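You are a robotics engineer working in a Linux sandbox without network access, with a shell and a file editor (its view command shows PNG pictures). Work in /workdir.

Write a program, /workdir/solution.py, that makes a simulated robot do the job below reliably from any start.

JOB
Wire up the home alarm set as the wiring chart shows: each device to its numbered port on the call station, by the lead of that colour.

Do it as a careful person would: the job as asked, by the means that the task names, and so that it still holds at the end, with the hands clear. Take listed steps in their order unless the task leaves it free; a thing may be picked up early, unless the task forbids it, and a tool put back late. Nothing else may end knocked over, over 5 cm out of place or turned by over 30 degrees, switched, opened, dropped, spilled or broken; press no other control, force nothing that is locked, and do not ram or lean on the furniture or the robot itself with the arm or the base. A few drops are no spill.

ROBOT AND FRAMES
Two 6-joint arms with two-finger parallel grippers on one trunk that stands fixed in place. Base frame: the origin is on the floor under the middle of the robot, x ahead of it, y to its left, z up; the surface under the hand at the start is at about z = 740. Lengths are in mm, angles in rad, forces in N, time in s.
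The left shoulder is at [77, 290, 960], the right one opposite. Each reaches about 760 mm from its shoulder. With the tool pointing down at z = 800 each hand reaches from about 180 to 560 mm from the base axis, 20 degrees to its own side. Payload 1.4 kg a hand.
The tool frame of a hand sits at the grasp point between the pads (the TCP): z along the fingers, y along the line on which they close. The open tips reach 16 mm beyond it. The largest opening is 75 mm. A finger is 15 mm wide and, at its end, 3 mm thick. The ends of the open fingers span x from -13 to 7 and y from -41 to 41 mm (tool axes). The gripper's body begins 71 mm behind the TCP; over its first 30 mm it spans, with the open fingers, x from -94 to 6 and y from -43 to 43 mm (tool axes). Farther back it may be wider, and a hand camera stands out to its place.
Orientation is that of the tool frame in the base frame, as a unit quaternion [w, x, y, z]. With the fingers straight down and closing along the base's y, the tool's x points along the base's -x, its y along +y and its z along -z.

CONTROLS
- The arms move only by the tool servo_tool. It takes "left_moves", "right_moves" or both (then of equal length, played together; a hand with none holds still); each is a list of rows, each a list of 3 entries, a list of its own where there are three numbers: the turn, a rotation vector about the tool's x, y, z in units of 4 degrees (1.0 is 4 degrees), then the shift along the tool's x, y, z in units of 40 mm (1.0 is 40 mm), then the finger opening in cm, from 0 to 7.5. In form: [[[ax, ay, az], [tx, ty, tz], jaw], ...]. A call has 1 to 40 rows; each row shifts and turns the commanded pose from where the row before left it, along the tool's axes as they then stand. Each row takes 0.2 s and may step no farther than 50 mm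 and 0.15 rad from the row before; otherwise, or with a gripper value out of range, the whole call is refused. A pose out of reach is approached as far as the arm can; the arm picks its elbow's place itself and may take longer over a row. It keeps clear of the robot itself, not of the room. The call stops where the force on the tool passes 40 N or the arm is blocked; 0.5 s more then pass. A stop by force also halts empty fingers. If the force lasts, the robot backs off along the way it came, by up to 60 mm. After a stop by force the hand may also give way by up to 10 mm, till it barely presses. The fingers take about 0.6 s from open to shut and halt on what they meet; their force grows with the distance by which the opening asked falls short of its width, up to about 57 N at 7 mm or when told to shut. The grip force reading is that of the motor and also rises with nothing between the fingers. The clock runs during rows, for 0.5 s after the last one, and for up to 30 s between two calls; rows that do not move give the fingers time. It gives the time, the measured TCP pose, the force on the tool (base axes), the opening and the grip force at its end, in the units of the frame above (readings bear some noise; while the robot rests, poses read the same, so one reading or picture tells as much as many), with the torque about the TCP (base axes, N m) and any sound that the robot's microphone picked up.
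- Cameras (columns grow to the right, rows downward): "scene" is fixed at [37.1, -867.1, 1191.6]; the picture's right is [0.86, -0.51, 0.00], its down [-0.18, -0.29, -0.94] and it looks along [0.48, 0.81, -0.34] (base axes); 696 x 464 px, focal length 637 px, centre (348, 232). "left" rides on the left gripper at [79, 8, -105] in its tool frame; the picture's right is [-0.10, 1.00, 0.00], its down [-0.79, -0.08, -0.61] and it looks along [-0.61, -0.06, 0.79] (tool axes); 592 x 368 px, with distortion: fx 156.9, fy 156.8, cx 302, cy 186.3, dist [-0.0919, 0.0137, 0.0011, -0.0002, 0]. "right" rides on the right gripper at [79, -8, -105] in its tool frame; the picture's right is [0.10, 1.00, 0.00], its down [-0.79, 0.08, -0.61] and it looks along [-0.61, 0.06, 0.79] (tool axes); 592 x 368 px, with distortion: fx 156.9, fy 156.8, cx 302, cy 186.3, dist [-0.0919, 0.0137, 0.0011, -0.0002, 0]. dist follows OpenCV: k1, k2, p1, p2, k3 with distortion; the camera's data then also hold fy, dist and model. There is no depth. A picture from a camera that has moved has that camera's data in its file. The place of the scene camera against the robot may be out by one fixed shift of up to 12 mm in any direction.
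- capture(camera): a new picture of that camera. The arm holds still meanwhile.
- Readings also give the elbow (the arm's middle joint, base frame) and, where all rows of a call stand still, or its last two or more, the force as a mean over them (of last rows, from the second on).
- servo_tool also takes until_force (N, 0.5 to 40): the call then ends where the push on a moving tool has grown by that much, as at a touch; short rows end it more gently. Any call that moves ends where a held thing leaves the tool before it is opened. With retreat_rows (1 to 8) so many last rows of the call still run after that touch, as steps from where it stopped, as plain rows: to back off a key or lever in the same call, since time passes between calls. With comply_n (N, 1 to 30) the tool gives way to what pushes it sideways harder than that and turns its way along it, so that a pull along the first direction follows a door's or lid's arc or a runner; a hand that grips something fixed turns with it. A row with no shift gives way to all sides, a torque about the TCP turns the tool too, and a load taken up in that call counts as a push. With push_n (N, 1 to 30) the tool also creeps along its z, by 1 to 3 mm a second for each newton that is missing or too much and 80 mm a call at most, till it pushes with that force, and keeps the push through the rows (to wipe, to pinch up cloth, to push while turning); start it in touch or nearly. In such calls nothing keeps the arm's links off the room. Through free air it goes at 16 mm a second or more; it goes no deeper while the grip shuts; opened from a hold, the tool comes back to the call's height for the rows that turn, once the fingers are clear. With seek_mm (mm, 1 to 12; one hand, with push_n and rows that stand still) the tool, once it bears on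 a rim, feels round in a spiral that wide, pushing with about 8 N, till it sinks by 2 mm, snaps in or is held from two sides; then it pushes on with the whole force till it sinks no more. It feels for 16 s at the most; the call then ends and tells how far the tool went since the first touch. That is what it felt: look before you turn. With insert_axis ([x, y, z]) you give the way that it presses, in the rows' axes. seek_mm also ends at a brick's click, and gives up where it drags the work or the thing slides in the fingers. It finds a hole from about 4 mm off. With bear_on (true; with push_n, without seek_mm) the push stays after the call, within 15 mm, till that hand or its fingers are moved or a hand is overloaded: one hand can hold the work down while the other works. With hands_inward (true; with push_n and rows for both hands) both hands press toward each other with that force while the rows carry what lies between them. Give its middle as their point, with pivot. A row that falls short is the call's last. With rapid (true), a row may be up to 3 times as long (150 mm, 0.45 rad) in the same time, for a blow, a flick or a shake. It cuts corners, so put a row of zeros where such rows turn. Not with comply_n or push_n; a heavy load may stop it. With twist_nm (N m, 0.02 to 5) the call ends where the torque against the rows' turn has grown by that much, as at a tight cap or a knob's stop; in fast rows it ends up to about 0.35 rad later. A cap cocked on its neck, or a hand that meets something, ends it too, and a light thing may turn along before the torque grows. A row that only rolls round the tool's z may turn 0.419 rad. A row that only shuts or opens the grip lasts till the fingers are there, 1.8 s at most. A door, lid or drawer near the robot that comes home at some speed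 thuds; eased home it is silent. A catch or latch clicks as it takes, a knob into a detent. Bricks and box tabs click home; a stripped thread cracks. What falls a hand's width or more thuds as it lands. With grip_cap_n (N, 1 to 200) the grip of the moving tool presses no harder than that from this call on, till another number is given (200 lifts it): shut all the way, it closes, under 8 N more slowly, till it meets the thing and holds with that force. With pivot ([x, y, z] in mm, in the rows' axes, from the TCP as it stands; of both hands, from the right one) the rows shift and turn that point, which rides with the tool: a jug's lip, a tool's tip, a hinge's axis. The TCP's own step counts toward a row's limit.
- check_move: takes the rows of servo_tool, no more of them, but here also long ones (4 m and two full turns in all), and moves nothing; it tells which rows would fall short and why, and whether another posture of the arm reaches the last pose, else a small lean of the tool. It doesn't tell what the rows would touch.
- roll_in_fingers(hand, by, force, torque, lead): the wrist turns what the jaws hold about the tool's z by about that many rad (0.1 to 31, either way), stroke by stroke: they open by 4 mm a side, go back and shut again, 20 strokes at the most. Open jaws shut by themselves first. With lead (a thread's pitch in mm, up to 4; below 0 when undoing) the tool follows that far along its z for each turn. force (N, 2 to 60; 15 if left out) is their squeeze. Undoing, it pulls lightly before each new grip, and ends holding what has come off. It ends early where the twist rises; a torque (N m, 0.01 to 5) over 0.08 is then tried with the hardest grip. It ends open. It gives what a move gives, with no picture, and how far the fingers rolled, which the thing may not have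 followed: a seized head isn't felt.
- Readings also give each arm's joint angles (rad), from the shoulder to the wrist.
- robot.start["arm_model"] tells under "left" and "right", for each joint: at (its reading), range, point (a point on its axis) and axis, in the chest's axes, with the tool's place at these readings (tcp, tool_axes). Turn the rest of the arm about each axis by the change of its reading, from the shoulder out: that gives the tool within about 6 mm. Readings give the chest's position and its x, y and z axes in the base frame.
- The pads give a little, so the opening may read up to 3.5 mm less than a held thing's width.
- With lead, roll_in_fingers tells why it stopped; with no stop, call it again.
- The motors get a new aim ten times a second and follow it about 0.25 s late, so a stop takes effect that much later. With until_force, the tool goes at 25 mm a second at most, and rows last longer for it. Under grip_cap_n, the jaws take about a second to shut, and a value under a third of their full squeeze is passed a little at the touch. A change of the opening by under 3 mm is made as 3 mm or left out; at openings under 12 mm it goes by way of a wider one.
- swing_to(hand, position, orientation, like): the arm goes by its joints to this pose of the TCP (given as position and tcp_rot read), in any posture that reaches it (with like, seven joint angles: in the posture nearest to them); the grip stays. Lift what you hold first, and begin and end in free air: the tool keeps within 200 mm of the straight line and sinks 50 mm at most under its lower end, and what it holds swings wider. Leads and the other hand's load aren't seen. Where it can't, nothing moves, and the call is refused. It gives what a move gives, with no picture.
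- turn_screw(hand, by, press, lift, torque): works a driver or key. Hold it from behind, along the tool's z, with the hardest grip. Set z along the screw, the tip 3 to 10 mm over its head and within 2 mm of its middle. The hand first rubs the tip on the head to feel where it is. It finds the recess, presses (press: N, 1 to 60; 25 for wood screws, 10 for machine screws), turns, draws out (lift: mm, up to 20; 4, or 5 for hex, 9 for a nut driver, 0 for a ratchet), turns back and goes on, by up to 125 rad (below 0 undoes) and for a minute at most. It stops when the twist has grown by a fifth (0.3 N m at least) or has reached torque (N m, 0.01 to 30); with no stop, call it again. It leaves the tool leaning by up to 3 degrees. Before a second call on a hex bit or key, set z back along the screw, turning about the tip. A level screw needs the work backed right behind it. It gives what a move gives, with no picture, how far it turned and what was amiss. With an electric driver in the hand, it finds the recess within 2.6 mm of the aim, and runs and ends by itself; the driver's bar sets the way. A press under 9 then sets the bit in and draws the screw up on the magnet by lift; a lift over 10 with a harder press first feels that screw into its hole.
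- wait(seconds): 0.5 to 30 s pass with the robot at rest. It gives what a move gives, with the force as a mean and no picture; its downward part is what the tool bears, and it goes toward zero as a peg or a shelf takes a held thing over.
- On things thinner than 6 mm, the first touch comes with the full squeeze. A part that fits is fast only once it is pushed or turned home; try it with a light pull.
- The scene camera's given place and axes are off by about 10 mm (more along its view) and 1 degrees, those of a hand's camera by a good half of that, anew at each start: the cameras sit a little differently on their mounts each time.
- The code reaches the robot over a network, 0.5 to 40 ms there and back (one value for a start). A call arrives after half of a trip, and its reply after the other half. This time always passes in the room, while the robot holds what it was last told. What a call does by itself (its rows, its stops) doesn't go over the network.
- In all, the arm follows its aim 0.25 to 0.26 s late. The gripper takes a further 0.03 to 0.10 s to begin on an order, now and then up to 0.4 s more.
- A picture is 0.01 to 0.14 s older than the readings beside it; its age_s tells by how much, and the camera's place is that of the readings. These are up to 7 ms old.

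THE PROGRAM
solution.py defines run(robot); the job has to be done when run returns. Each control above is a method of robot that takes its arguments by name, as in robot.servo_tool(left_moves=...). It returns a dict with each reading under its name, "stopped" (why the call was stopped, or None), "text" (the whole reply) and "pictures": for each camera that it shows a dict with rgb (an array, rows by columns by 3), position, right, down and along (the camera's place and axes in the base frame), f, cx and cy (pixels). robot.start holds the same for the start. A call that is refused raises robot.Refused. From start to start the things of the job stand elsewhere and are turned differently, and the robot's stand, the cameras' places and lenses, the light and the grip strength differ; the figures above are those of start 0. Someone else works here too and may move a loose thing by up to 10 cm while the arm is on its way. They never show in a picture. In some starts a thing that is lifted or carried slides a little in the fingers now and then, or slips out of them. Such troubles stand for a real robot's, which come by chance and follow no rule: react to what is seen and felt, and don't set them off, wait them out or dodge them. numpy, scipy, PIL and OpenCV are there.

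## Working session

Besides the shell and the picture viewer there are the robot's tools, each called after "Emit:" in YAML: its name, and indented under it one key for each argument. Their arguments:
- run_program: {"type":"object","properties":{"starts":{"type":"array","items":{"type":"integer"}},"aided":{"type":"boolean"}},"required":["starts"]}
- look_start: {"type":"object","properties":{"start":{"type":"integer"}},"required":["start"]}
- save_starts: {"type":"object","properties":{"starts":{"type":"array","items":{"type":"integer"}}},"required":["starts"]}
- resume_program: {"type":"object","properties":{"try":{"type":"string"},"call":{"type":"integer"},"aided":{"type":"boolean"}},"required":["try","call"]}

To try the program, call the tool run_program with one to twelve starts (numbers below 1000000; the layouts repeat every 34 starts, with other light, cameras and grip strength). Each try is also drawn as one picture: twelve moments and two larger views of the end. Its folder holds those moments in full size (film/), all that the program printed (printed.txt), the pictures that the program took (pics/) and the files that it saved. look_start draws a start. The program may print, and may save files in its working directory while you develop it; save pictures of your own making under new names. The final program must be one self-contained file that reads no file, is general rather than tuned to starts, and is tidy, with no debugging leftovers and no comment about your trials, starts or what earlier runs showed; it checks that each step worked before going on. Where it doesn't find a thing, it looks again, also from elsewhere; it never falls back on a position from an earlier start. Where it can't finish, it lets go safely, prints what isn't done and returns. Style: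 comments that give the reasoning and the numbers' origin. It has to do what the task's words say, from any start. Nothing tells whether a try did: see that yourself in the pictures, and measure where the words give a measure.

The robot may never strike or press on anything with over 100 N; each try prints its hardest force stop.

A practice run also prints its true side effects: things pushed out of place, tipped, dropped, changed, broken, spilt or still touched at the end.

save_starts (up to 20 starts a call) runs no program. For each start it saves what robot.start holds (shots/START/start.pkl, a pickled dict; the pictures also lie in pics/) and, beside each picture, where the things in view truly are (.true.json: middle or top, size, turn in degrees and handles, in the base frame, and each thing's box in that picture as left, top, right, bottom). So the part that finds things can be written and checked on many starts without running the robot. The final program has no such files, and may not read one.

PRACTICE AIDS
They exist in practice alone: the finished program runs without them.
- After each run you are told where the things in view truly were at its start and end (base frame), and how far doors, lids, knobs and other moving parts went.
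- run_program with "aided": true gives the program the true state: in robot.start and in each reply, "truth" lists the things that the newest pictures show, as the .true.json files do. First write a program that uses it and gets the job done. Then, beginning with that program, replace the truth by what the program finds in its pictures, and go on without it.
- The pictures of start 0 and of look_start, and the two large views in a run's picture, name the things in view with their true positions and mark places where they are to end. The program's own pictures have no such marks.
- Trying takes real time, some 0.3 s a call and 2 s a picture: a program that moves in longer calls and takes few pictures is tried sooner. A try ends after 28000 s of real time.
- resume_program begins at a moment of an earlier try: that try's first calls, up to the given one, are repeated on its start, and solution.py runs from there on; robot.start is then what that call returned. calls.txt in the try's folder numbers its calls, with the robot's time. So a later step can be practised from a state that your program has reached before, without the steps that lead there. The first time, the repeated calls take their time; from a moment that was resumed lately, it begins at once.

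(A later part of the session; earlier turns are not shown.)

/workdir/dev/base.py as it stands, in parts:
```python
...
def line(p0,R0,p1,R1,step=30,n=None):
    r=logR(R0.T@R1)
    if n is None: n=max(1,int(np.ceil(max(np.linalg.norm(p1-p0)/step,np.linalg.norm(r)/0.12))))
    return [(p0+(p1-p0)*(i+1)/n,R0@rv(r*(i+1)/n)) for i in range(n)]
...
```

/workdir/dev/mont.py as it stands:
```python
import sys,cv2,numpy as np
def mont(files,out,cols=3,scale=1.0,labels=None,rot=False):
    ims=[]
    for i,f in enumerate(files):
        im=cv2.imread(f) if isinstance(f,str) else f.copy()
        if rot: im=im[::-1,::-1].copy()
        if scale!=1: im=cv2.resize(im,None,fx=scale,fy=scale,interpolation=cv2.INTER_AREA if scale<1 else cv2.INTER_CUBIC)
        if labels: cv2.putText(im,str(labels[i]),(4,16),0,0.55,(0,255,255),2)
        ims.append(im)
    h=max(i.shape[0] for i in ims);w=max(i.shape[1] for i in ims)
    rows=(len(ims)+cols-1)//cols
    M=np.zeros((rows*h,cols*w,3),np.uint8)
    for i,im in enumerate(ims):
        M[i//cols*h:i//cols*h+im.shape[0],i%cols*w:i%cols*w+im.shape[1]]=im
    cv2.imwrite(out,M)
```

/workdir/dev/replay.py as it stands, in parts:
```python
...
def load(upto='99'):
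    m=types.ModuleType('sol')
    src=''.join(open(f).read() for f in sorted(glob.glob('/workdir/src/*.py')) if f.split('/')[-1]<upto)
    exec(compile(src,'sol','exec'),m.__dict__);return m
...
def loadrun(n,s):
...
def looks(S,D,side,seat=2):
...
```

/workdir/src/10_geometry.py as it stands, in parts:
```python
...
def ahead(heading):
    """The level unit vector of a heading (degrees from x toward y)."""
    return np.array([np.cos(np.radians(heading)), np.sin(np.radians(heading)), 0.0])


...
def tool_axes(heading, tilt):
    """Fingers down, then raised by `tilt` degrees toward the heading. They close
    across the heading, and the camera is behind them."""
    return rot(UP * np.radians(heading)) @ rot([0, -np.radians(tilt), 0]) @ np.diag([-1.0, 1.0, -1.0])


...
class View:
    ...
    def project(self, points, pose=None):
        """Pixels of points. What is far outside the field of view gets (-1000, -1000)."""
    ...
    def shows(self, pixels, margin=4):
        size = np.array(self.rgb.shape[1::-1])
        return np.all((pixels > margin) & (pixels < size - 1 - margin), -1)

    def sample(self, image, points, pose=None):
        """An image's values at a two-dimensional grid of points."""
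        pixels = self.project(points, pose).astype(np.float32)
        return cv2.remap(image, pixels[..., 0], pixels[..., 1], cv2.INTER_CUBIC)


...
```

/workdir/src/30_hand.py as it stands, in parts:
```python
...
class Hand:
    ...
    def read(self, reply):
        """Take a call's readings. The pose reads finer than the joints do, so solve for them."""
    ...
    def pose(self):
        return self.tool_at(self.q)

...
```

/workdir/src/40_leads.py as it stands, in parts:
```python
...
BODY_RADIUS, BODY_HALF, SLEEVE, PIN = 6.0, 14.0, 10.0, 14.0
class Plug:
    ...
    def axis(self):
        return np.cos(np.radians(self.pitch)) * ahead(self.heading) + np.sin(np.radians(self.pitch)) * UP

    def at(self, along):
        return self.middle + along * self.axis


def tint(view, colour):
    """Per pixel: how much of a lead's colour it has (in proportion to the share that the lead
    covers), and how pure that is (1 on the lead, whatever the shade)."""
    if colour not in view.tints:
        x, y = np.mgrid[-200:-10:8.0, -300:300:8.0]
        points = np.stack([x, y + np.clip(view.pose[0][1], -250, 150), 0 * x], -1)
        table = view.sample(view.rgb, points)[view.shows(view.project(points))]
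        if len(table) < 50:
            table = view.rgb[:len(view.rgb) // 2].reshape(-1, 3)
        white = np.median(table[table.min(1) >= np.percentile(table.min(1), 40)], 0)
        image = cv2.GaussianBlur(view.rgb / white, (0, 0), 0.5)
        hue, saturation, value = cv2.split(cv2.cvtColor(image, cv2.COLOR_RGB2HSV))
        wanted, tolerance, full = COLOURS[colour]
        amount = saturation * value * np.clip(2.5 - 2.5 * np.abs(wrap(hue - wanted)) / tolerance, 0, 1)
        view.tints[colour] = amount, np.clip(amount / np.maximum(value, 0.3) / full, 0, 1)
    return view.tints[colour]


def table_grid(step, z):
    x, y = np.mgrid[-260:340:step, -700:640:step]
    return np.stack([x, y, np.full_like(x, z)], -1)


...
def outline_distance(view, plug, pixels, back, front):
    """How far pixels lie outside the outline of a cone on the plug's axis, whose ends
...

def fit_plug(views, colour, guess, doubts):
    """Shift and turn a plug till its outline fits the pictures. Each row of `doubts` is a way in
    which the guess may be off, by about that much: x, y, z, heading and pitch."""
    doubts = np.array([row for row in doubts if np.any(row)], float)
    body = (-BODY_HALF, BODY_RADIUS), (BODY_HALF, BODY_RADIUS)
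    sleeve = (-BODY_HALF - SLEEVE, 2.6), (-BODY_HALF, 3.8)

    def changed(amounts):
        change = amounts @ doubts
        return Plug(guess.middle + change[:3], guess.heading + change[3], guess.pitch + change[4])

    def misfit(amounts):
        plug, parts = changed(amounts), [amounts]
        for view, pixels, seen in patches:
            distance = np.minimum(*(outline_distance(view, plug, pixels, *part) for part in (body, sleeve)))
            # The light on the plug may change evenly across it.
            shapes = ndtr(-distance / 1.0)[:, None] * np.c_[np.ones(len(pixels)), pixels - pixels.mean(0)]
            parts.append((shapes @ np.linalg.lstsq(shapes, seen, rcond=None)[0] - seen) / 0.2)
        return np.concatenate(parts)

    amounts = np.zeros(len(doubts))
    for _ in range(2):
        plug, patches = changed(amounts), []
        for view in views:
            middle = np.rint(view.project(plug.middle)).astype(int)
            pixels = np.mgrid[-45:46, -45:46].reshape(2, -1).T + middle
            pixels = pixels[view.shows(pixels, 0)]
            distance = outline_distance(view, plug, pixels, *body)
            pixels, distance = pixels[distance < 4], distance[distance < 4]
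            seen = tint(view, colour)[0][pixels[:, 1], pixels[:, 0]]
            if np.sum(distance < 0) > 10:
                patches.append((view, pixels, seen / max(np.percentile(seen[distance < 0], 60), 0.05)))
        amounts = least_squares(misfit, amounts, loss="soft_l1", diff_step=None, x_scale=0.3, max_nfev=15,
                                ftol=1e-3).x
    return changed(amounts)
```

View /workdir/view/m.png

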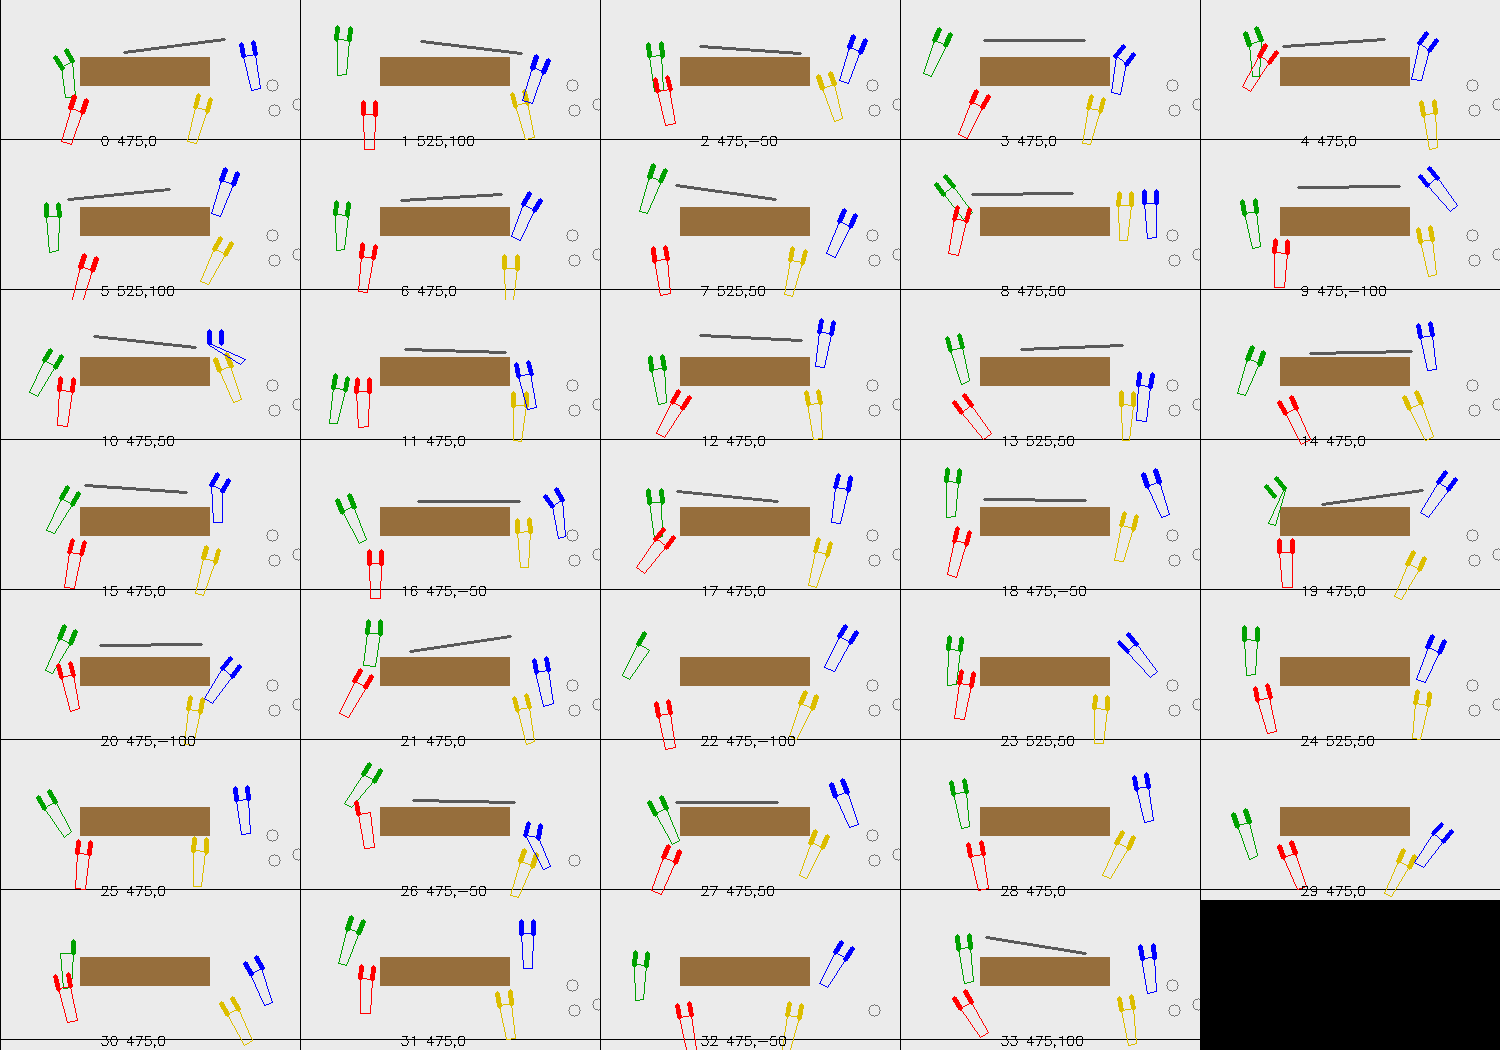

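```bash
cd /workdir; python - <<'E'
s=open('src/40_leads.py').read()
a=s.index("def fit_plug(")
s=s[:a]+'''def fit_plug(views, colour, guess, doubts):
    """Shift and turn a plug till its outline fits the pictures. Each row of `doubts` is a way in
    which the guess may be off, by about that much: x, y, z, heading and pitch."""
    doubts = np.array([row for row in doubts if np.any(row)], float)
    body = (-BODY_HALF, BODY_RADIUS), (BODY_HALF, BODY_RADIUS)
    back = (-BODY_HALF, BODY_RADIUS), (0.05 - BODY_HALF, BODY_RADIUS)
    sleeve = (-BODY_HALF - SLEEVE, 3.4), (-BODY_HALF, 3.8)
    cord = (-BODY_HALF - SLEEVE - 12, 4.0), (-BODY_HALF - SLEEVE, 2.5)

    def changed(amounts):
        change = amounts @ doubts
        return Plug(guess.middle + change[:3], guess.heading + change[3], guess.pitch + change[4])

    def misfit(amounts):
        plug, parts = changed(amounts), [amounts]
        for view, pixels, seen in patches:
            on_body, on_back, on_sleeve = (ndtr(-outline_distance(view, plug, pixels, *part))
                                           for part in (body, back, sleeve))
            covered = np.maximum(on_body, on_sleeve)
            # The light may change evenly across the plug, and its back and sleeve have their own shades.
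            facing = plug.axis @ (plug.middle - view.pose[0]) > 0
            shades = np.c_[covered[:, None] * np.c_[np.ones(len(pixels)), (pixels - pixels.mean(0)) / 10],
                           facing * on_back * (1 - on_sleeve), on_sleeve]
            shades, usual = np.vstack([shades, 0.5 * np.eye(5)]), np.r_[seen, 0.5, 0, 0, -0.15, 0]
            parts.append((shades @ np.linalg.lstsq(shades, usual, rcond=None)[0] - usual) / 0.2)
        return np.concatenate(parts)

    amounts = np.zeros(len(doubts))
    for _ in range(2):
        plug, patches = changed(amounts), []
        for view in views:
            middle = np.rint(view.project(plug.middle)).astype(int)
            pixels = np.mgrid[-45:46, -45:46].reshape(2, -1).T + middle
            pixels = pixels[view.shows(pixels, 0)]
            distance = outline_distance(view, plug, pixels, *body)
            keep = (distance < 4) & (outline_distance(view, plug, pixels, *cord) > 1)
            pixels, distance = pixels[keep], distance[keep]
            seen = tint(view, colour)[0][pixels[:, 1], pixels[:, 0]]
            if np.sum(distance < 0) > 10:
                patches.append((view, pixels, seen / max(np.percentile(seen[distance < 0], 70), 0.05)))
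        amounts = least_squares(misfit, amounts, loss="soft_l1", x_scale=0.3, max_nfev=15, ftol=1e-3).x
    return changed(amounts)
'''
open('src/40_leads.py','w').write(s)
E
cat > dev/t_held.py <<'E'
import sys;sys.path.insert(0,'dev')
from replay import *
from mont import mont
S=load();ims=[]
for n,s,T in ((8,0,45),(9,0,42),(9,6,42),(10,6,42)):
    D=loadrun(n,s);T0=S.tool_axes(0,T);o=[]
    for H,v in looks(S,D,'left',3):
        if not 9<H.width<12:continue
        p,R=H.pose;m0=np.array([13,0,-12.3])@T0;ax=R@(np.array([1.,0,0])@T0)
        g=S.Plug(p+R@m0,np.degrees(np.arctan2(ax[1],ax[0])),np.degrees(np.arcsin(ax[2])))
        f=S.fit_plug([v],'red',g,[[*(1.5*g.axis),0,0],[*(1*S.ahead(g.heading+90)),0,0],[0,0,3,0,0],[0,0,0,1,0],[0,0,0,0,6]])
        print(n,s,v.e['num'],(f.middle-p)@R@T0.T,np.degrees(f.axis@R@T0.T)[1:],'tip',(f.at(28)-p)@R@T0.T)
        c=np.rint(v.project(g.middle)).astype(int);a=S.tint(v,'red')[0][c[1]-16:c[1]+12,c[0]-12:c[0]+12][::-1,::-1]
        ims.append(cv2.resize(np.uint8(np.clip(a*500,0,255))[...,None].repeat(3,2),None,fx=5,fy=5,interpolation=cv2.INTER_NEAREST))
mont(ims,'view/m.png',11)
E
python dev/t_held.py
```

```text
8 0 20 [ 12.84  -0.51 -12.37] [-1.06 -4.78] tip [ 40.74  -1.03 -14.7 ]
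8 0 22 [ 13.24  -0.47 -12.2 ] [-0.82 -5.39] tip [ 41.11  -0.87 -14.84]
8 0 24 [ 12.78  -0.33 -11.11] [-0.54 -1.31] tip [ 40.78  -0.59 -11.75]
8 0 26 [ 13.1   -0.38 -11.16] [-0.08 -2.85] tip [ 41.07  -0.42 -12.55]
8 0 28 [ 14.67  -0.36 -11.28] [-0.78  1.15] tip [ 42.66  -0.74 -10.72]
8 0 31 [ 13.16  -0.21 -12.02] [-0.86 -3.98] tip [ 41.09  -0.63 -13.96]
9 0 22 [ 12.69  -0.19 -12.46] [-0.63  2.59] tip [ 40.66  -0.5  -11.2 ]
9 0 24 [ 13.21  -0.06 -11.49] [-0.86  0.07] tip [ 41.21  -0.48 -11.46]
9 0 26 [ 13.3   -0.35 -11.6 ] [-0.63 -0.08] tip [ 41.3   -0.66 -11.64]
9 0 29 [ 15.21  -0.18 -10.43] [ 0.66 15.24] tip [42.2   0.14 -2.99]
9 0 44 [ 12.33  -0.81 -12.13] [-2.23 -8.05] tip [ 40.03  -1.9  -16.07]
9 0 47 [10.23 -0.24 -8.69] [-0.17  7.91] tip [37.96 -0.33 -4.82]
9 0 49 [12.12 -0.36 -9.09] [-0.1  8. ] tip [39.84 -0.41 -5.18]
9 0 51 [ 9.26 -0.24 -8.83] [-0.62  9.07] tip [36.9  -0.54 -4.4 ]
9 0 54 [ 9.35 -0.16 -8.06] [ 0.12 18.92] tip [35.77 -0.1   1.19]
9 6 19 [ 15.99  -0.29 -13.1 ] [-0.71  3.01] tip [ 43.95  -0.64 -11.63]
9 6 22 [ 13.76  -1.09 -11.27] [-1.64  0.21] tip [ 41.74  -1.89 -11.17]
9 6 24 [ 13.63  -1.35 -12.17] [-2.25 -0.28] tip [ 41.61  -2.46 -12.3 ]
9 6 26 [ 12.89   0.23 -12.15] [-0.02 -0.68] tip [ 40.89   0.22 -12.48]
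9 6 29 [12.04 -1.02 -9.03] [-4.36  6.88] tip [39.76 -3.15 -5.66]
9 6 44 [ 12.95  -0.41 -12.37] [-6.01 -9.83] tip [ 40.38  -3.35 -17.17]
9 6 47 [ 12.01  -2.04 -11.09] [-1.05  9.2 ] tip [39.64 -2.55 -6.6 ]
9 6 49 [12.33 -1.44 -9.85] [-2.07  2.2 ] tip [40.3  -2.45 -8.78]
9 6 51 [ 12.85  -1.19 -12.03] [-2.12 -2.38] tip [ 40.8   -2.23 -13.19]
9 6 54 [ 11.89  -0.66 -10.7 ] [-3.43  1.99] tip [39.82 -2.34 -9.72]
10 6 21 [ 14.87   0.1  -12.79] [-2.32  1.25] tip [ 42.84  -1.04 -12.18]
10 6 24 [ 14.65   1.61 -12.38] [ 0.46 -0.7 ] tip [ 42.65   1.84 -12.73]
10 6 26 [ 15.16   1.4  -12.91] [1.44 0.51] tip [ 43.15   2.1  -12.66]
10 6 28 [ 13.7    1.69 -11.49] [0.74 0.54] tip [ 41.69   2.05 -11.23]
10 6 36 [ 13.43   1.15 -12.96] [ 1.35 -3.64] tip [ 41.36   1.81 -14.74]
10 6 51 [ 12.6    0.57 -10.56] [-0.04 -7.29] tip [ 40.37   0.55 -14.12]
10 6 54 [ 12.84  -1.36 -11.94] [-2.78 -2.63] tip [ 40.78  -2.72 -13.22]
10 6 56 [ 12.77  -1.05 -11.61] [-3.07 -4.69] tip [ 40.63  -2.55 -13.91]
10 6 58 [ 13.29  -0.9  -10.91] [-2.68 -3.56] tip [ 41.21  -2.21 -12.65]
10 6 66 [ 13.11  -0.65 -11.72] [-2.21 -3.13] tip [ 41.04  -1.73 -13.25]
```

View /workdir/view/m.png

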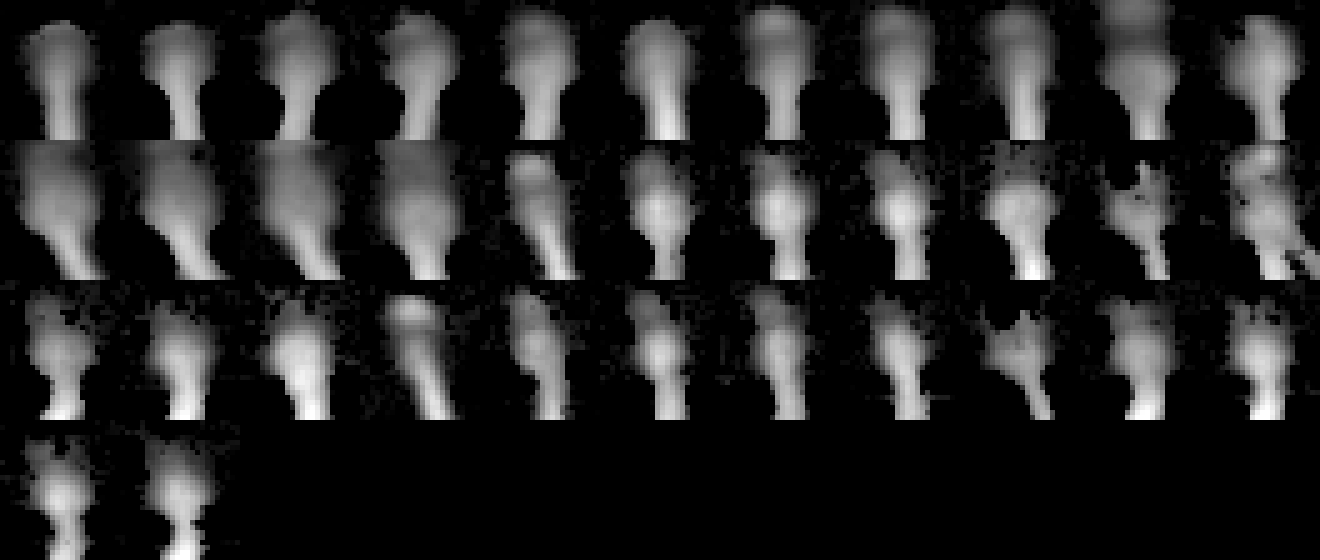

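```bash
cd /workdir; tail -c 700 runs/007_start13/printed.txt; python - <<'E'
s=open('src/40_leads.py').read()
a=s.index("def tint(");b=s.index("def table_grid")
print(s[a:b][:10])
E
sed -i 's/\[\[\*(1.5\*g.axis),0,0\],\[\*(1\*S.ahead(g.heading+90)),0,0\],\[0,0,3,0,0\],\[0,0,0,1,0\],\[0,0,0,0,6\]\]/[[*(0.5*S.ahead(g.heading+90)),0,0],[0,0,3,0,0]]/; s/print(n,s,v.e.*/o.append(str(v.e["num"])+str(((f.middle-p)@R@T0.T)[1:].round(1)))/; s/^mont(ims.*//' dev/t_held.py; echo "    print(n,s,*o)" >> dev/t_held.py; python dev/t_held.py
```

```text
oints allow a turn about the tool's z of: [2.793, -1.396]
chest position: [-0.2, 0.1, 960.0]
chest axes: [[1.0, 0.0, 0.0003], [0.0, 1.0, 0.0], [-0.0003, 0.0, 1.0]]
up t 60.3 pos [376.7 103.1 780.6] lag [  2. -53. -23.  62.   2.   3.] cmd-pos [ 3.3 -3.1 19.4] F [0.9, 0.6, -1.4] None
   centre [ -1. -39. -33.  51.  -1.  -7.] half [ 6. 10. 19. 17. 15. 10.]
{'stopped': None, 'text': 'left hand would fall short: row 1 (row 1: the arm is stretched; short by 226.0 mm and 0.087 rad; no clear posture reaches the last pose from here)', 'left hand would fall short': 'row 1 (row 1: the arm is stretched; short by 226.0 mm and 0.087 rad; no clear posture reaches the last pose from here)', 'pictures': {}}
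def tint(v
8 0 20[ -0.6 -13.4] 22[ -0.3 -13.4] 24[ -0.3 -11.3] 26[ -0.4 -11.5] 28[ -0.2 -10.9] 31[ -0.4 -12.8]
9 0 22[ -0.2 -11.7] 24[  0.  -11.4] 26[ -0.3 -11.6] 29[-0.  -7.1] 44[  0.2 -10.8] 47[-0.1 -9.2] 49[ 0.2 -8.6] 51[-0.  -7.8] 54[ 0.2 -6.4]
9 6 19[ -0.2 -11.9] 22[ -0.7 -11.3] 24[  0.1 -12. ] 26[  0.2 -12.2] 29[  0.1 -10.5] 44[ 0.8 -9.6] 47[ -1.5 -10.1] 49[ -1.1 -10.8] 51[ -0.7 -11.7] 54[  0.4 -11.2]
10 6 21[ -0.2 -12.2] 24[  1.5 -12.2] 26[  1.  -12.8] 28[  1.5 -11.5] 36[ -1.1 -11.2] 51[  0.4 -10. ] 54[ -1.  -11.8] 56[ -0.2 -10.6] 58[ -0.4 -10. ] 66[ -0.2 -10.7]
```

```bash
cd /workdir; python - <<'E'
import pickle,numpy as np,collections
np.set_printoptions(suppress=True,precision=0)
A=pickle.load(open('dev/ALL.pkl','rb'));G=collections.defaultdict(list)
for i,(B,T) in A.items():
    for (n,c),t in T.items():
        if 'size' in t: G[n].append(np.r_[np.array(c)-[*B,740],t['size'],t['yaw']])
for n,v in G.items():
    v=np.array(v);print(n,len(v),v.min(0),v.max(0))
E
cat > dev/top.py <<'E'
import sys;sys.path.insert(0,'dev')
from replay import *
from mont import mont
S=load();ims=[]
for n,s in ((12,10),(13,18),(12,9)):
    D=loadrun(n,s)
    V=[v for H,v in looks(S,D,'right',3)]
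    x,y=np.mgrid[400:-260:-1.5,-100:-760:-1.5];g=np.stack([x,y,0*x],-1)
    im=np.uint8(np.clip(V[-1].sample(V[-1].rgb,g),0,255))[...,::-1].copy()
    for k in range(-200,400,100): cv2.line(im,(0,int((400-k)/1.5)),(440,int((400-k)/1.5)),(0,0,0));cv2.putText(im,str(k),(0,int((400-k)/1.5)),0,.4,(0,0,255))
    for k in range(-700,-100,100): cv2.line(im,(int((-100-k)/1.5),0),(int((-100-k)/1.5),440),(0,0,0));cv2.putText(im,str(k),(int((-100-k)/1.5),12),0,.4,(0,0,255))
    ims.append(im)
mont(ims,'view/m.png',3)
E
python dev/top.py
```

```text
green plug 66 [   2.  269.    6.   12.   12.   52. -122.] [273. 461.   6.  12.  12.  52. -51.]
red plug 67 [-124.  211.    6.   12.   12.   52. -127.] [141. 379.   6.  12.  12.  52. -54.]
yellow plug 68 [-120. -378.    6.   12.   12.   52. -117.] [ 149. -181.    6.   12.   12.   52.  -63.]
blue plug 68 [  -7. -491.    6.   12.   12.   52. -129.] [ 257. -267.    6.   12.   12.   52.  -52.]
wiring chart 25 [ 229. -122.  133.  420.  193.  265.  -99.] [295. 108. 133. 420. 193. 265. -81.]
medicine cup 31 [-105. -540.   20.   50.   50.   40.  -90.] [-105. -540.   20.   50.   50.   40.  -90.]
mist baffle 29 [   0. -530.   14.   44.   44.   28.  -90.] [   0. -530.   14.   44.   44.   28.  -90.]
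air filter 29 [ -80. -640.   14.   27.   27.   28.  -90.] [ -80. -640.   14.   27.   27.   28.  -90.]
chestnut bar 29 [ 20. 680.   8. 100.  34.  17.  -2.] [ 20. 680.   8. 100.  34.  17.  -2.]
balm box 8 [145. 680.   9.  85.  36.  18.   2.] [145. 680.   9.  85.  36.  18.   2.]
nebuliser 1 [ -30. -860.   41.  190.  130.   82.  -90.] [ -30. -860.   41.  190.  130.   82.  -90.]
```

View /workdir/view/m.png

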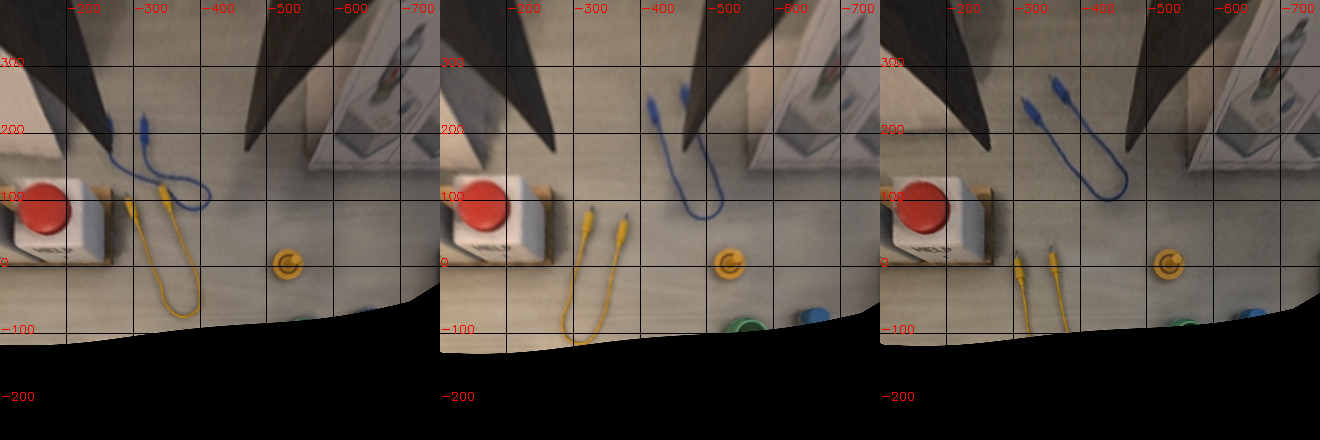

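```bash
cd /workdir && ls && ls src exp dev runs | head -80 && cat src/10_geometry.py src/20_board.py
```

```text
build.py
dev
exp
pics
runs
shots
solution.py
src
start0
view
dev:
ALL.pkl
V.pkl
V2.pkl
V3.pkl
ba.py
base.py
boot.py
col.py
geo.py
harness.py
kinfit.py
kinfit2.py
lay.py
laydraw.py
m.py
mont.py
replay.py
t_cal.py
t_held.py
t_plug.py
t_stiff.py
t_touch.py
t_track.py
tips.py
top.py

exp:
common.py
e1.py
e2.py
e3.py
e4.py
e5.py

runs:
002_start1
004_start0
005_start0
005_start13
005_start6
006_start0
006_start13
006_start6
007_start13
008_start0
009_start0
009_start6
010_start6
011_start6
012_start0
012_start1
012_start10
012_start11
012_start2
012_start3
012_start4
012_start5
012_start6
012_start7
012_start8
012_start9
013_start12
013_start13
013_start14
013_start15
013_start16
013_start17
013_start18
013_start19
013_start2
013_start20
013_start21
013_start3

src:
10_geometry.py
20_board.py
30_hand.py
40_leads.py
import cv2
import numpy as np
from PIL import Image, ImageDraw, ImageFont
from scipy.optimize import least_squares
from scipy.spatial.transform import Rotation
from scipy.special import ndtr

UP = np.array([0.0, 0.0, 1.0])


# ------------------------------------------------------------------ geometry

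def rot(vector):
    return cv2.Rodrigues(np.asarray(vector, float))[0]


def rot_vector(matrix):
    return Rotation.from_matrix(matrix).as_rotvec()


def ahead(heading):
    """The level unit vector of a heading (degrees from x toward y)."""
    return np.array([np.cos(np.radians(heading)), np.sin(np.radians(heading)), 0.0])


def wrap(degrees):
    return (degrees + 180.0) % 360.0 - 180.0


def tool_axes(heading, tilt):
    """Fingers down, then raised by `tilt` degrees toward the heading. They close
    across the heading, and the camera is behind them."""
    return rot(UP * np.radians(heading)) @ rot([0, -np.radians(tilt), 0]) @ np.diag([-1.0, 1.0, -1.0])


def between(start, end, step=25.0, turn=0.09):
    """Poses along the straight way from one pose to another, without the first."""
    (p0, r0), (p1, r1) = start, end
    swing = rot_vector(r0.T @ r1)
    n = int(max(np.linalg.norm(p1 - p0) / step, np.linalg.norm(swing) / turn)) + 1
    return [(p0 + (p1 - p0) * k / n, r0 @ rot(swing * k / n)) for k in range(1, n + 1)]


class View:
    """A hand camera's picture and where the camera stood, in the board's frame."""

    def __init__(self, picture, pose):
        self.rgb = picture["rgb"].astype(np.float32)
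        self.focal = np.array([picture["f"], picture.get("fy", picture["f"])])
        self.centre = np.array([picture["cx"], picture["cy"]])
        self.dist = np.array(picture.get("dist", np.zeros(5)), float)
        self.pose = pose
        self.marks = []
        self.tints = {}

    def project(self, points, pose=None):
        """Pixels of points. What is far outside the field of view gets (-1000, -1000)."""
        position, axes = pose or self.pose
        local = (points - position) @ axes
        depth = np.maximum(local[..., 2], 1e-3)
        x, y = local[..., 0] / depth, local[..., 1] / depth
        k1, k2, p1, p2, k3 = self.dist
        r = np.minimum(x * x + y * y, 9.0)
        gain = 1 + r * (k1 + r * (k2 + r * k3))
        pixels = np.stack([x * gain + 2 * p1 * x * y + p2 * (r + 2 * x * x),
                           y * gain + 2 * p2 * x * y + p1 * (r + 2 * y * y)], -1)
        return np.where(r[..., None] < 9.0, pixels * self.focal + self.centre, -1000.0)

    def shows(self, pixels, margin=4):
        size = np.array(self.rgb.shape[1::-1])
        return np.all((pixels > margin) & (pixels < size - 1 - margin), -1)

    def sample(self, image, points, pose=None):
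        """An image's values at a two-dimensional grid of points."""
        pixels = self.project(points, pose).astype(np.float32)
        return cv2.remap(image, pixels[..., 0], pixels[..., 1], cv2.INTER_CUBIC)


class Chain:
    """One arm's six joints, from the model that the robot gives at the start."""
    JOINTS = [0, 1, 3, 4, 5, 6]  # the third of the seven readings is a dummy

    def __init__(self, start, side):
        model = start["arm_model"][side]
        chest, axes = np.array(start["chest position"]), np.array(start["chest axes"])
        self.at = np.array(model["at"])[self.JOINTS]
        self.low, self.high = np.array(model["range"])[self.JOINTS].T
        self.points = np.array(model["point"])[self.JOINTS] @ axes + chest
        self.axes = np.array(model["axis"])[self.JOINTS] @ axes
        self.axes /= np.linalg.norm(self.axes, axis=1)[:, None]
        self.tcp = np.array(model["tcp"]) @ axes + chest
        self.tool = Rotation.from_matrix((np.array(model["tool_axes"]) @ axes).T).as_matrix()

    def forward(self, q):
        """The tool's position and axes, and each joint's axis and point."""
        turn, shift, axes, points = np.eye(3), np.zeros(3), [], []
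        for axis, point, angle in zip(self.axes, self.points, q - self.at):
            axes.append(turn @ axis)
            points.append(turn @ point + shift)
            turn = turn @ rot(axis * angle)
            shift = points[-1] - turn @ point
        return turn @ self.tcp + shift, turn @ self.tool, np.array(axes), np.array(points)

    def inverse(self, pose, q):
        """Joint angles near q for a pose, and whether they reach it (damped Newton steps;
        200 mm, about the hand's length, weighs turns against shifts)."""
        for _ in range(25):
            position, tool, axes, points = self.forward(q)
            miss = np.r_[pose[0] - position, 200 * rot_vector(pose[1] @ tool.T)]
            if np.abs(miss).max() < 0.02:
                break
            jacobian = np.vstack([np.cross(axes, position - points).T, 200 * axes.T])
            step = np.linalg.solve(jacobian.T @ jacobian + 50 * np.eye(6), jacobian.T @ miss)
            q = np.clip(q + step / max(1.0, np.abs(step).max() / 0.5), self.low, self.high)
        return q, np.abs(miss).max() < 0.5


# ------------------------------------------------------------------ the board

# The board's frame: the origin is on the table below the middle of the call
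# station's front, x points into the sockets, y to the left and z up. The sizes
# below are those of the alarm set, measured from pictures taken all round it.
SOCKET_Z = 34.0
SOCKETS = {"door": 238.0, "smoke": 150.0, "port 1": 66.0, "port 2": 22.0,
           "port 3": -22.0, "port 4": -66.0, "gas": -137.8, "help": -224.6}

# Marks on the fronts, which lie in one plane: text ("" for a dot), y, z, width, height.
NAMES = [("DOOR", 238.3, 52.3, 40.5, 9.7), ("SMOKE", 150.9, 52.3, 59.3, 11.6),
         ("1", 66.6, 54.3, 5.1, 17.1), ("2", 22.2, 54.6, 9.1, 17.4),
         ("3", -21.4, 54.7, 8.9, 17.3), ("4", -65.3, 54.5, 10.9, 20.2),
         ("GAS", -137.2, 52.2, 34.9, 11.8), ("HELP", -224.5, 51.7, 44.6, 11.2)]
LAMPS = [("", 238.2, 80.6, 8.6, 8.6), ("", -137.9, 69.2, 8.6, 8.6)]
MARKS = NAMES + LAMPS + [("", y, SOCKET_Z, 4.8, 4.8) for y in SOCKETS.values()]


def draw_mark(text, width, height):
    """A mark's ink at 1 mm a pixel, with 4 mm of blank around it."""
    if text:
        sheet = Image.new("L", (600, 200))
        ImageDraw.Draw(sheet).text((20, 20), text, 255, ImageFont.load_default(100), stroke_width=3)
    else:
        sheet = Image.new("L", (102, 102))
        ImageDraw.Draw(sheet).ellipse((1, 1, 100, 100), 255)
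    ink = np.array(sheet.crop(sheet.getbbox()), np.float32) / 255
    rows, columns = ink.shape
    ink = cv2.copyMakeBorder(ink, 50, 50, 50, 50, cv2.BORDER_CONSTANT)
    ink = cv2.GaussianBlur(ink, (0, 0), sigmaX=0.4 * columns / width, sigmaY=0.4 * rows / height)
    half_w, half_h = int(width / 2 + 4), int(height / 2 + 4)
    y, x = np.mgrid[-half_h:half_h + 1, -half_w:half_w + 1].astype(np.float32)
    return cv2.remap(ink, (x / width + 0.5) * columns + 49.5, (y / height + 0.5) * rows + 49.5,
                     cv2.INTER_LINEAR)


INK = [draw_mark(text, width, height) for text, _, _, width, height in MARKS]


def front_grid(y, z, half_w, half_h, step=1.0):
    """Points on the plane of the fronts, laid out as one sees them standing before it."""
    down, right = np.mgrid[-half_h:half_h + 1, -half_w:half_w + 1] * step
    return np.stack([np.zeros_like(right), y - right, z - down], -1)


def match_marks(view, radius):
    """[(point, pixel)] for each mark that shows within `radius` mm of where it should."""
    gray, faintest = view.rgb.mean(2), view.rgb.min(2)
    found = []
    for (text, y, z, _, _), ink in zip(MARKS, INK):
        point = np.array([0.0, y, z])
        pixels = view.project(point + np.array([[0, 0, 0], [0, 1, 0], [0, 0, 1]]))
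        if view.pose[0][0] > -30 or not view.shows(pixels, 8).all():
            continue
        grain = 1 / np.linalg.norm(pixels[1:] - pixels[0], axis=1)  # mm a pixel
        if grain.max() > (4.5 if text else 3.0):
            continue
        rows, columns = ink.shape
        grid = front_grid(y, z, columns // 2 + radius, rows // 2 + radius)
        blurred = cv2.GaussianBlur(ink, (0, 0), sigmaX=0.9 * grain[0], sigmaY=0.9 * grain[1])
        score = cv2.matchTemplate(-view.sample(gray, grid), blurred, cv2.TM_CCOEFF_NORMED)
        i, j = np.unravel_index(score.argmax(), score.shape)
        if score[i, j] < 0.7 or min(i, j) == 0 or max(i, j) == 2 * radius:
            continue
        # A finger, plug or cord in front of the mark has to cross its blank rim.
        patch = view.sample(faintest, grid[i:i + rows, j:j + columns])
        rim = np.r_[patch[0], patch[-1], patch[:, 0], patch[:, -1]]
        if rim.min() < 0.62 * np.median(rim) or np.median(rim) < 0.2 * np.percentile(faintest, 80):
            continue
        peak = [0.5 * (a - c) / (a - 2 * b + c) for a, b, c in (score[i, j - 1:j + 2], score[i - 1:i + 2, j])]
        found.append((point, view.project(point + [0, radius - j - peak[0], radius - i - peak[1]])))
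    return found


def search_board(view):
    """Where the eight names show, as [(point, pixel)], when the board may be 150 mm and
    15 degrees from where the view's pose has it. The picture is laid on trial planes,
    and the row of names is slid, stretched and slanted over each."""
    gray = cv2.GaussianBlur(view.rgb.mean(2), (0, 0), 0.5)
    inks = [cv2.GaussianBlur(ink, (0, 0), 2.0)[::2, ::2] for ink in INK[:len(NAMES)]]
    places = np.array([name[1:3] for name in NAMES]) - [0, 54]
    grid = front_grid(0, 54, 240, 55, 2.0)
    best, pixels = 0.0, None
    for depth in range(-120, 121, 40):
        for yaw in np.radians(np.arange(-15, 16, 6)):
            plane = grid @ rot(UP * yaw).T + [depth, 0, 0]
            flat = -view.sample(gray, plane)
            scores = []
            for ink in inks:
                i, j = ink.shape[0] // 2, ink.shape[1] // 2
                padded = cv2.copyMakeBorder(flat, i, i, j, j, cv2.BORDER_REPLICATE)
                scores.append(cv2.matchTemplate(padded, ink, cv2.TM_CCOEFF_NORMED))
            loose = [cv2.dilate(np.maximum(s, 0) ** 2, np.ones((3, 5))) for s in scores]
            for scale in np.arange(0.93, 1.08, 0.02):
                for slant in np.radians(np.arange(-8, 8.1, 1.0)):
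                    at = np.rint([[20 - 0.5 * scale * (z + y * slant), 135 - 0.5 * scale * y]
                                  for y, z in places]).astype(int)
                    total = sum(s[i:i + 70, j:j + 210] for s, (i, j) in zip(loose, at))
                    if total.max() > best:
                        best, pixels = total.max(), []
                        for s, (i, j) in zip(scores, at + np.unravel_index(total.argmax(), total.shape)):
                            near = s[i - 1:i + 2, j - 2:j + 3]
                            a, b = np.unravel_index(near.argmax(), near.shape)
                            pixels.append(view.project(plane[i + a - 1, j + b - 2]) if near.max() > 0.55 else None)
    return [(np.array([0.0, name[1], name[2]]), pixel)
            for name, pixel in zip(NAMES, pixels or []) if pixel is not None]


def find_tip(view, pixel, radius):
    """The end of the dark finger near a pixel, if plain table lies behind it.
    The camera is upside down, so the fingers point to the picture's top."""
    left, top = np.rint(pixel).astype(int) - radius
    patch = view.rgb[top:top + 2 * radius + 12, left:left + 2 * radius + 1].max(2)
    patch = cv2.resize(patch, None, fx=4, fy=4, interpolation=cv2.INTER_CUBIC)
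    dark, light = np.percentile(patch[-24:], 5), np.median(patch[:24])
    if light < 1.7 * dark:
        return None
    _, labels, stats, _ = cv2.connectedComponentsWithStats(np.uint8(patch < (dark + light) / 2))
    rows, columns = np.nonzero(labels == 1 + stats[1:, cv2.CC_STAT_AREA].argmax())
    if rows.min() < 6 or rows.max() < len(patch) - 1:
        return None
    return np.array([left + (columns[rows <= rows.min() + 4].mean() + 0.5) / 4 - 0.5, top + rows.min() / 4 - 0.5])
```

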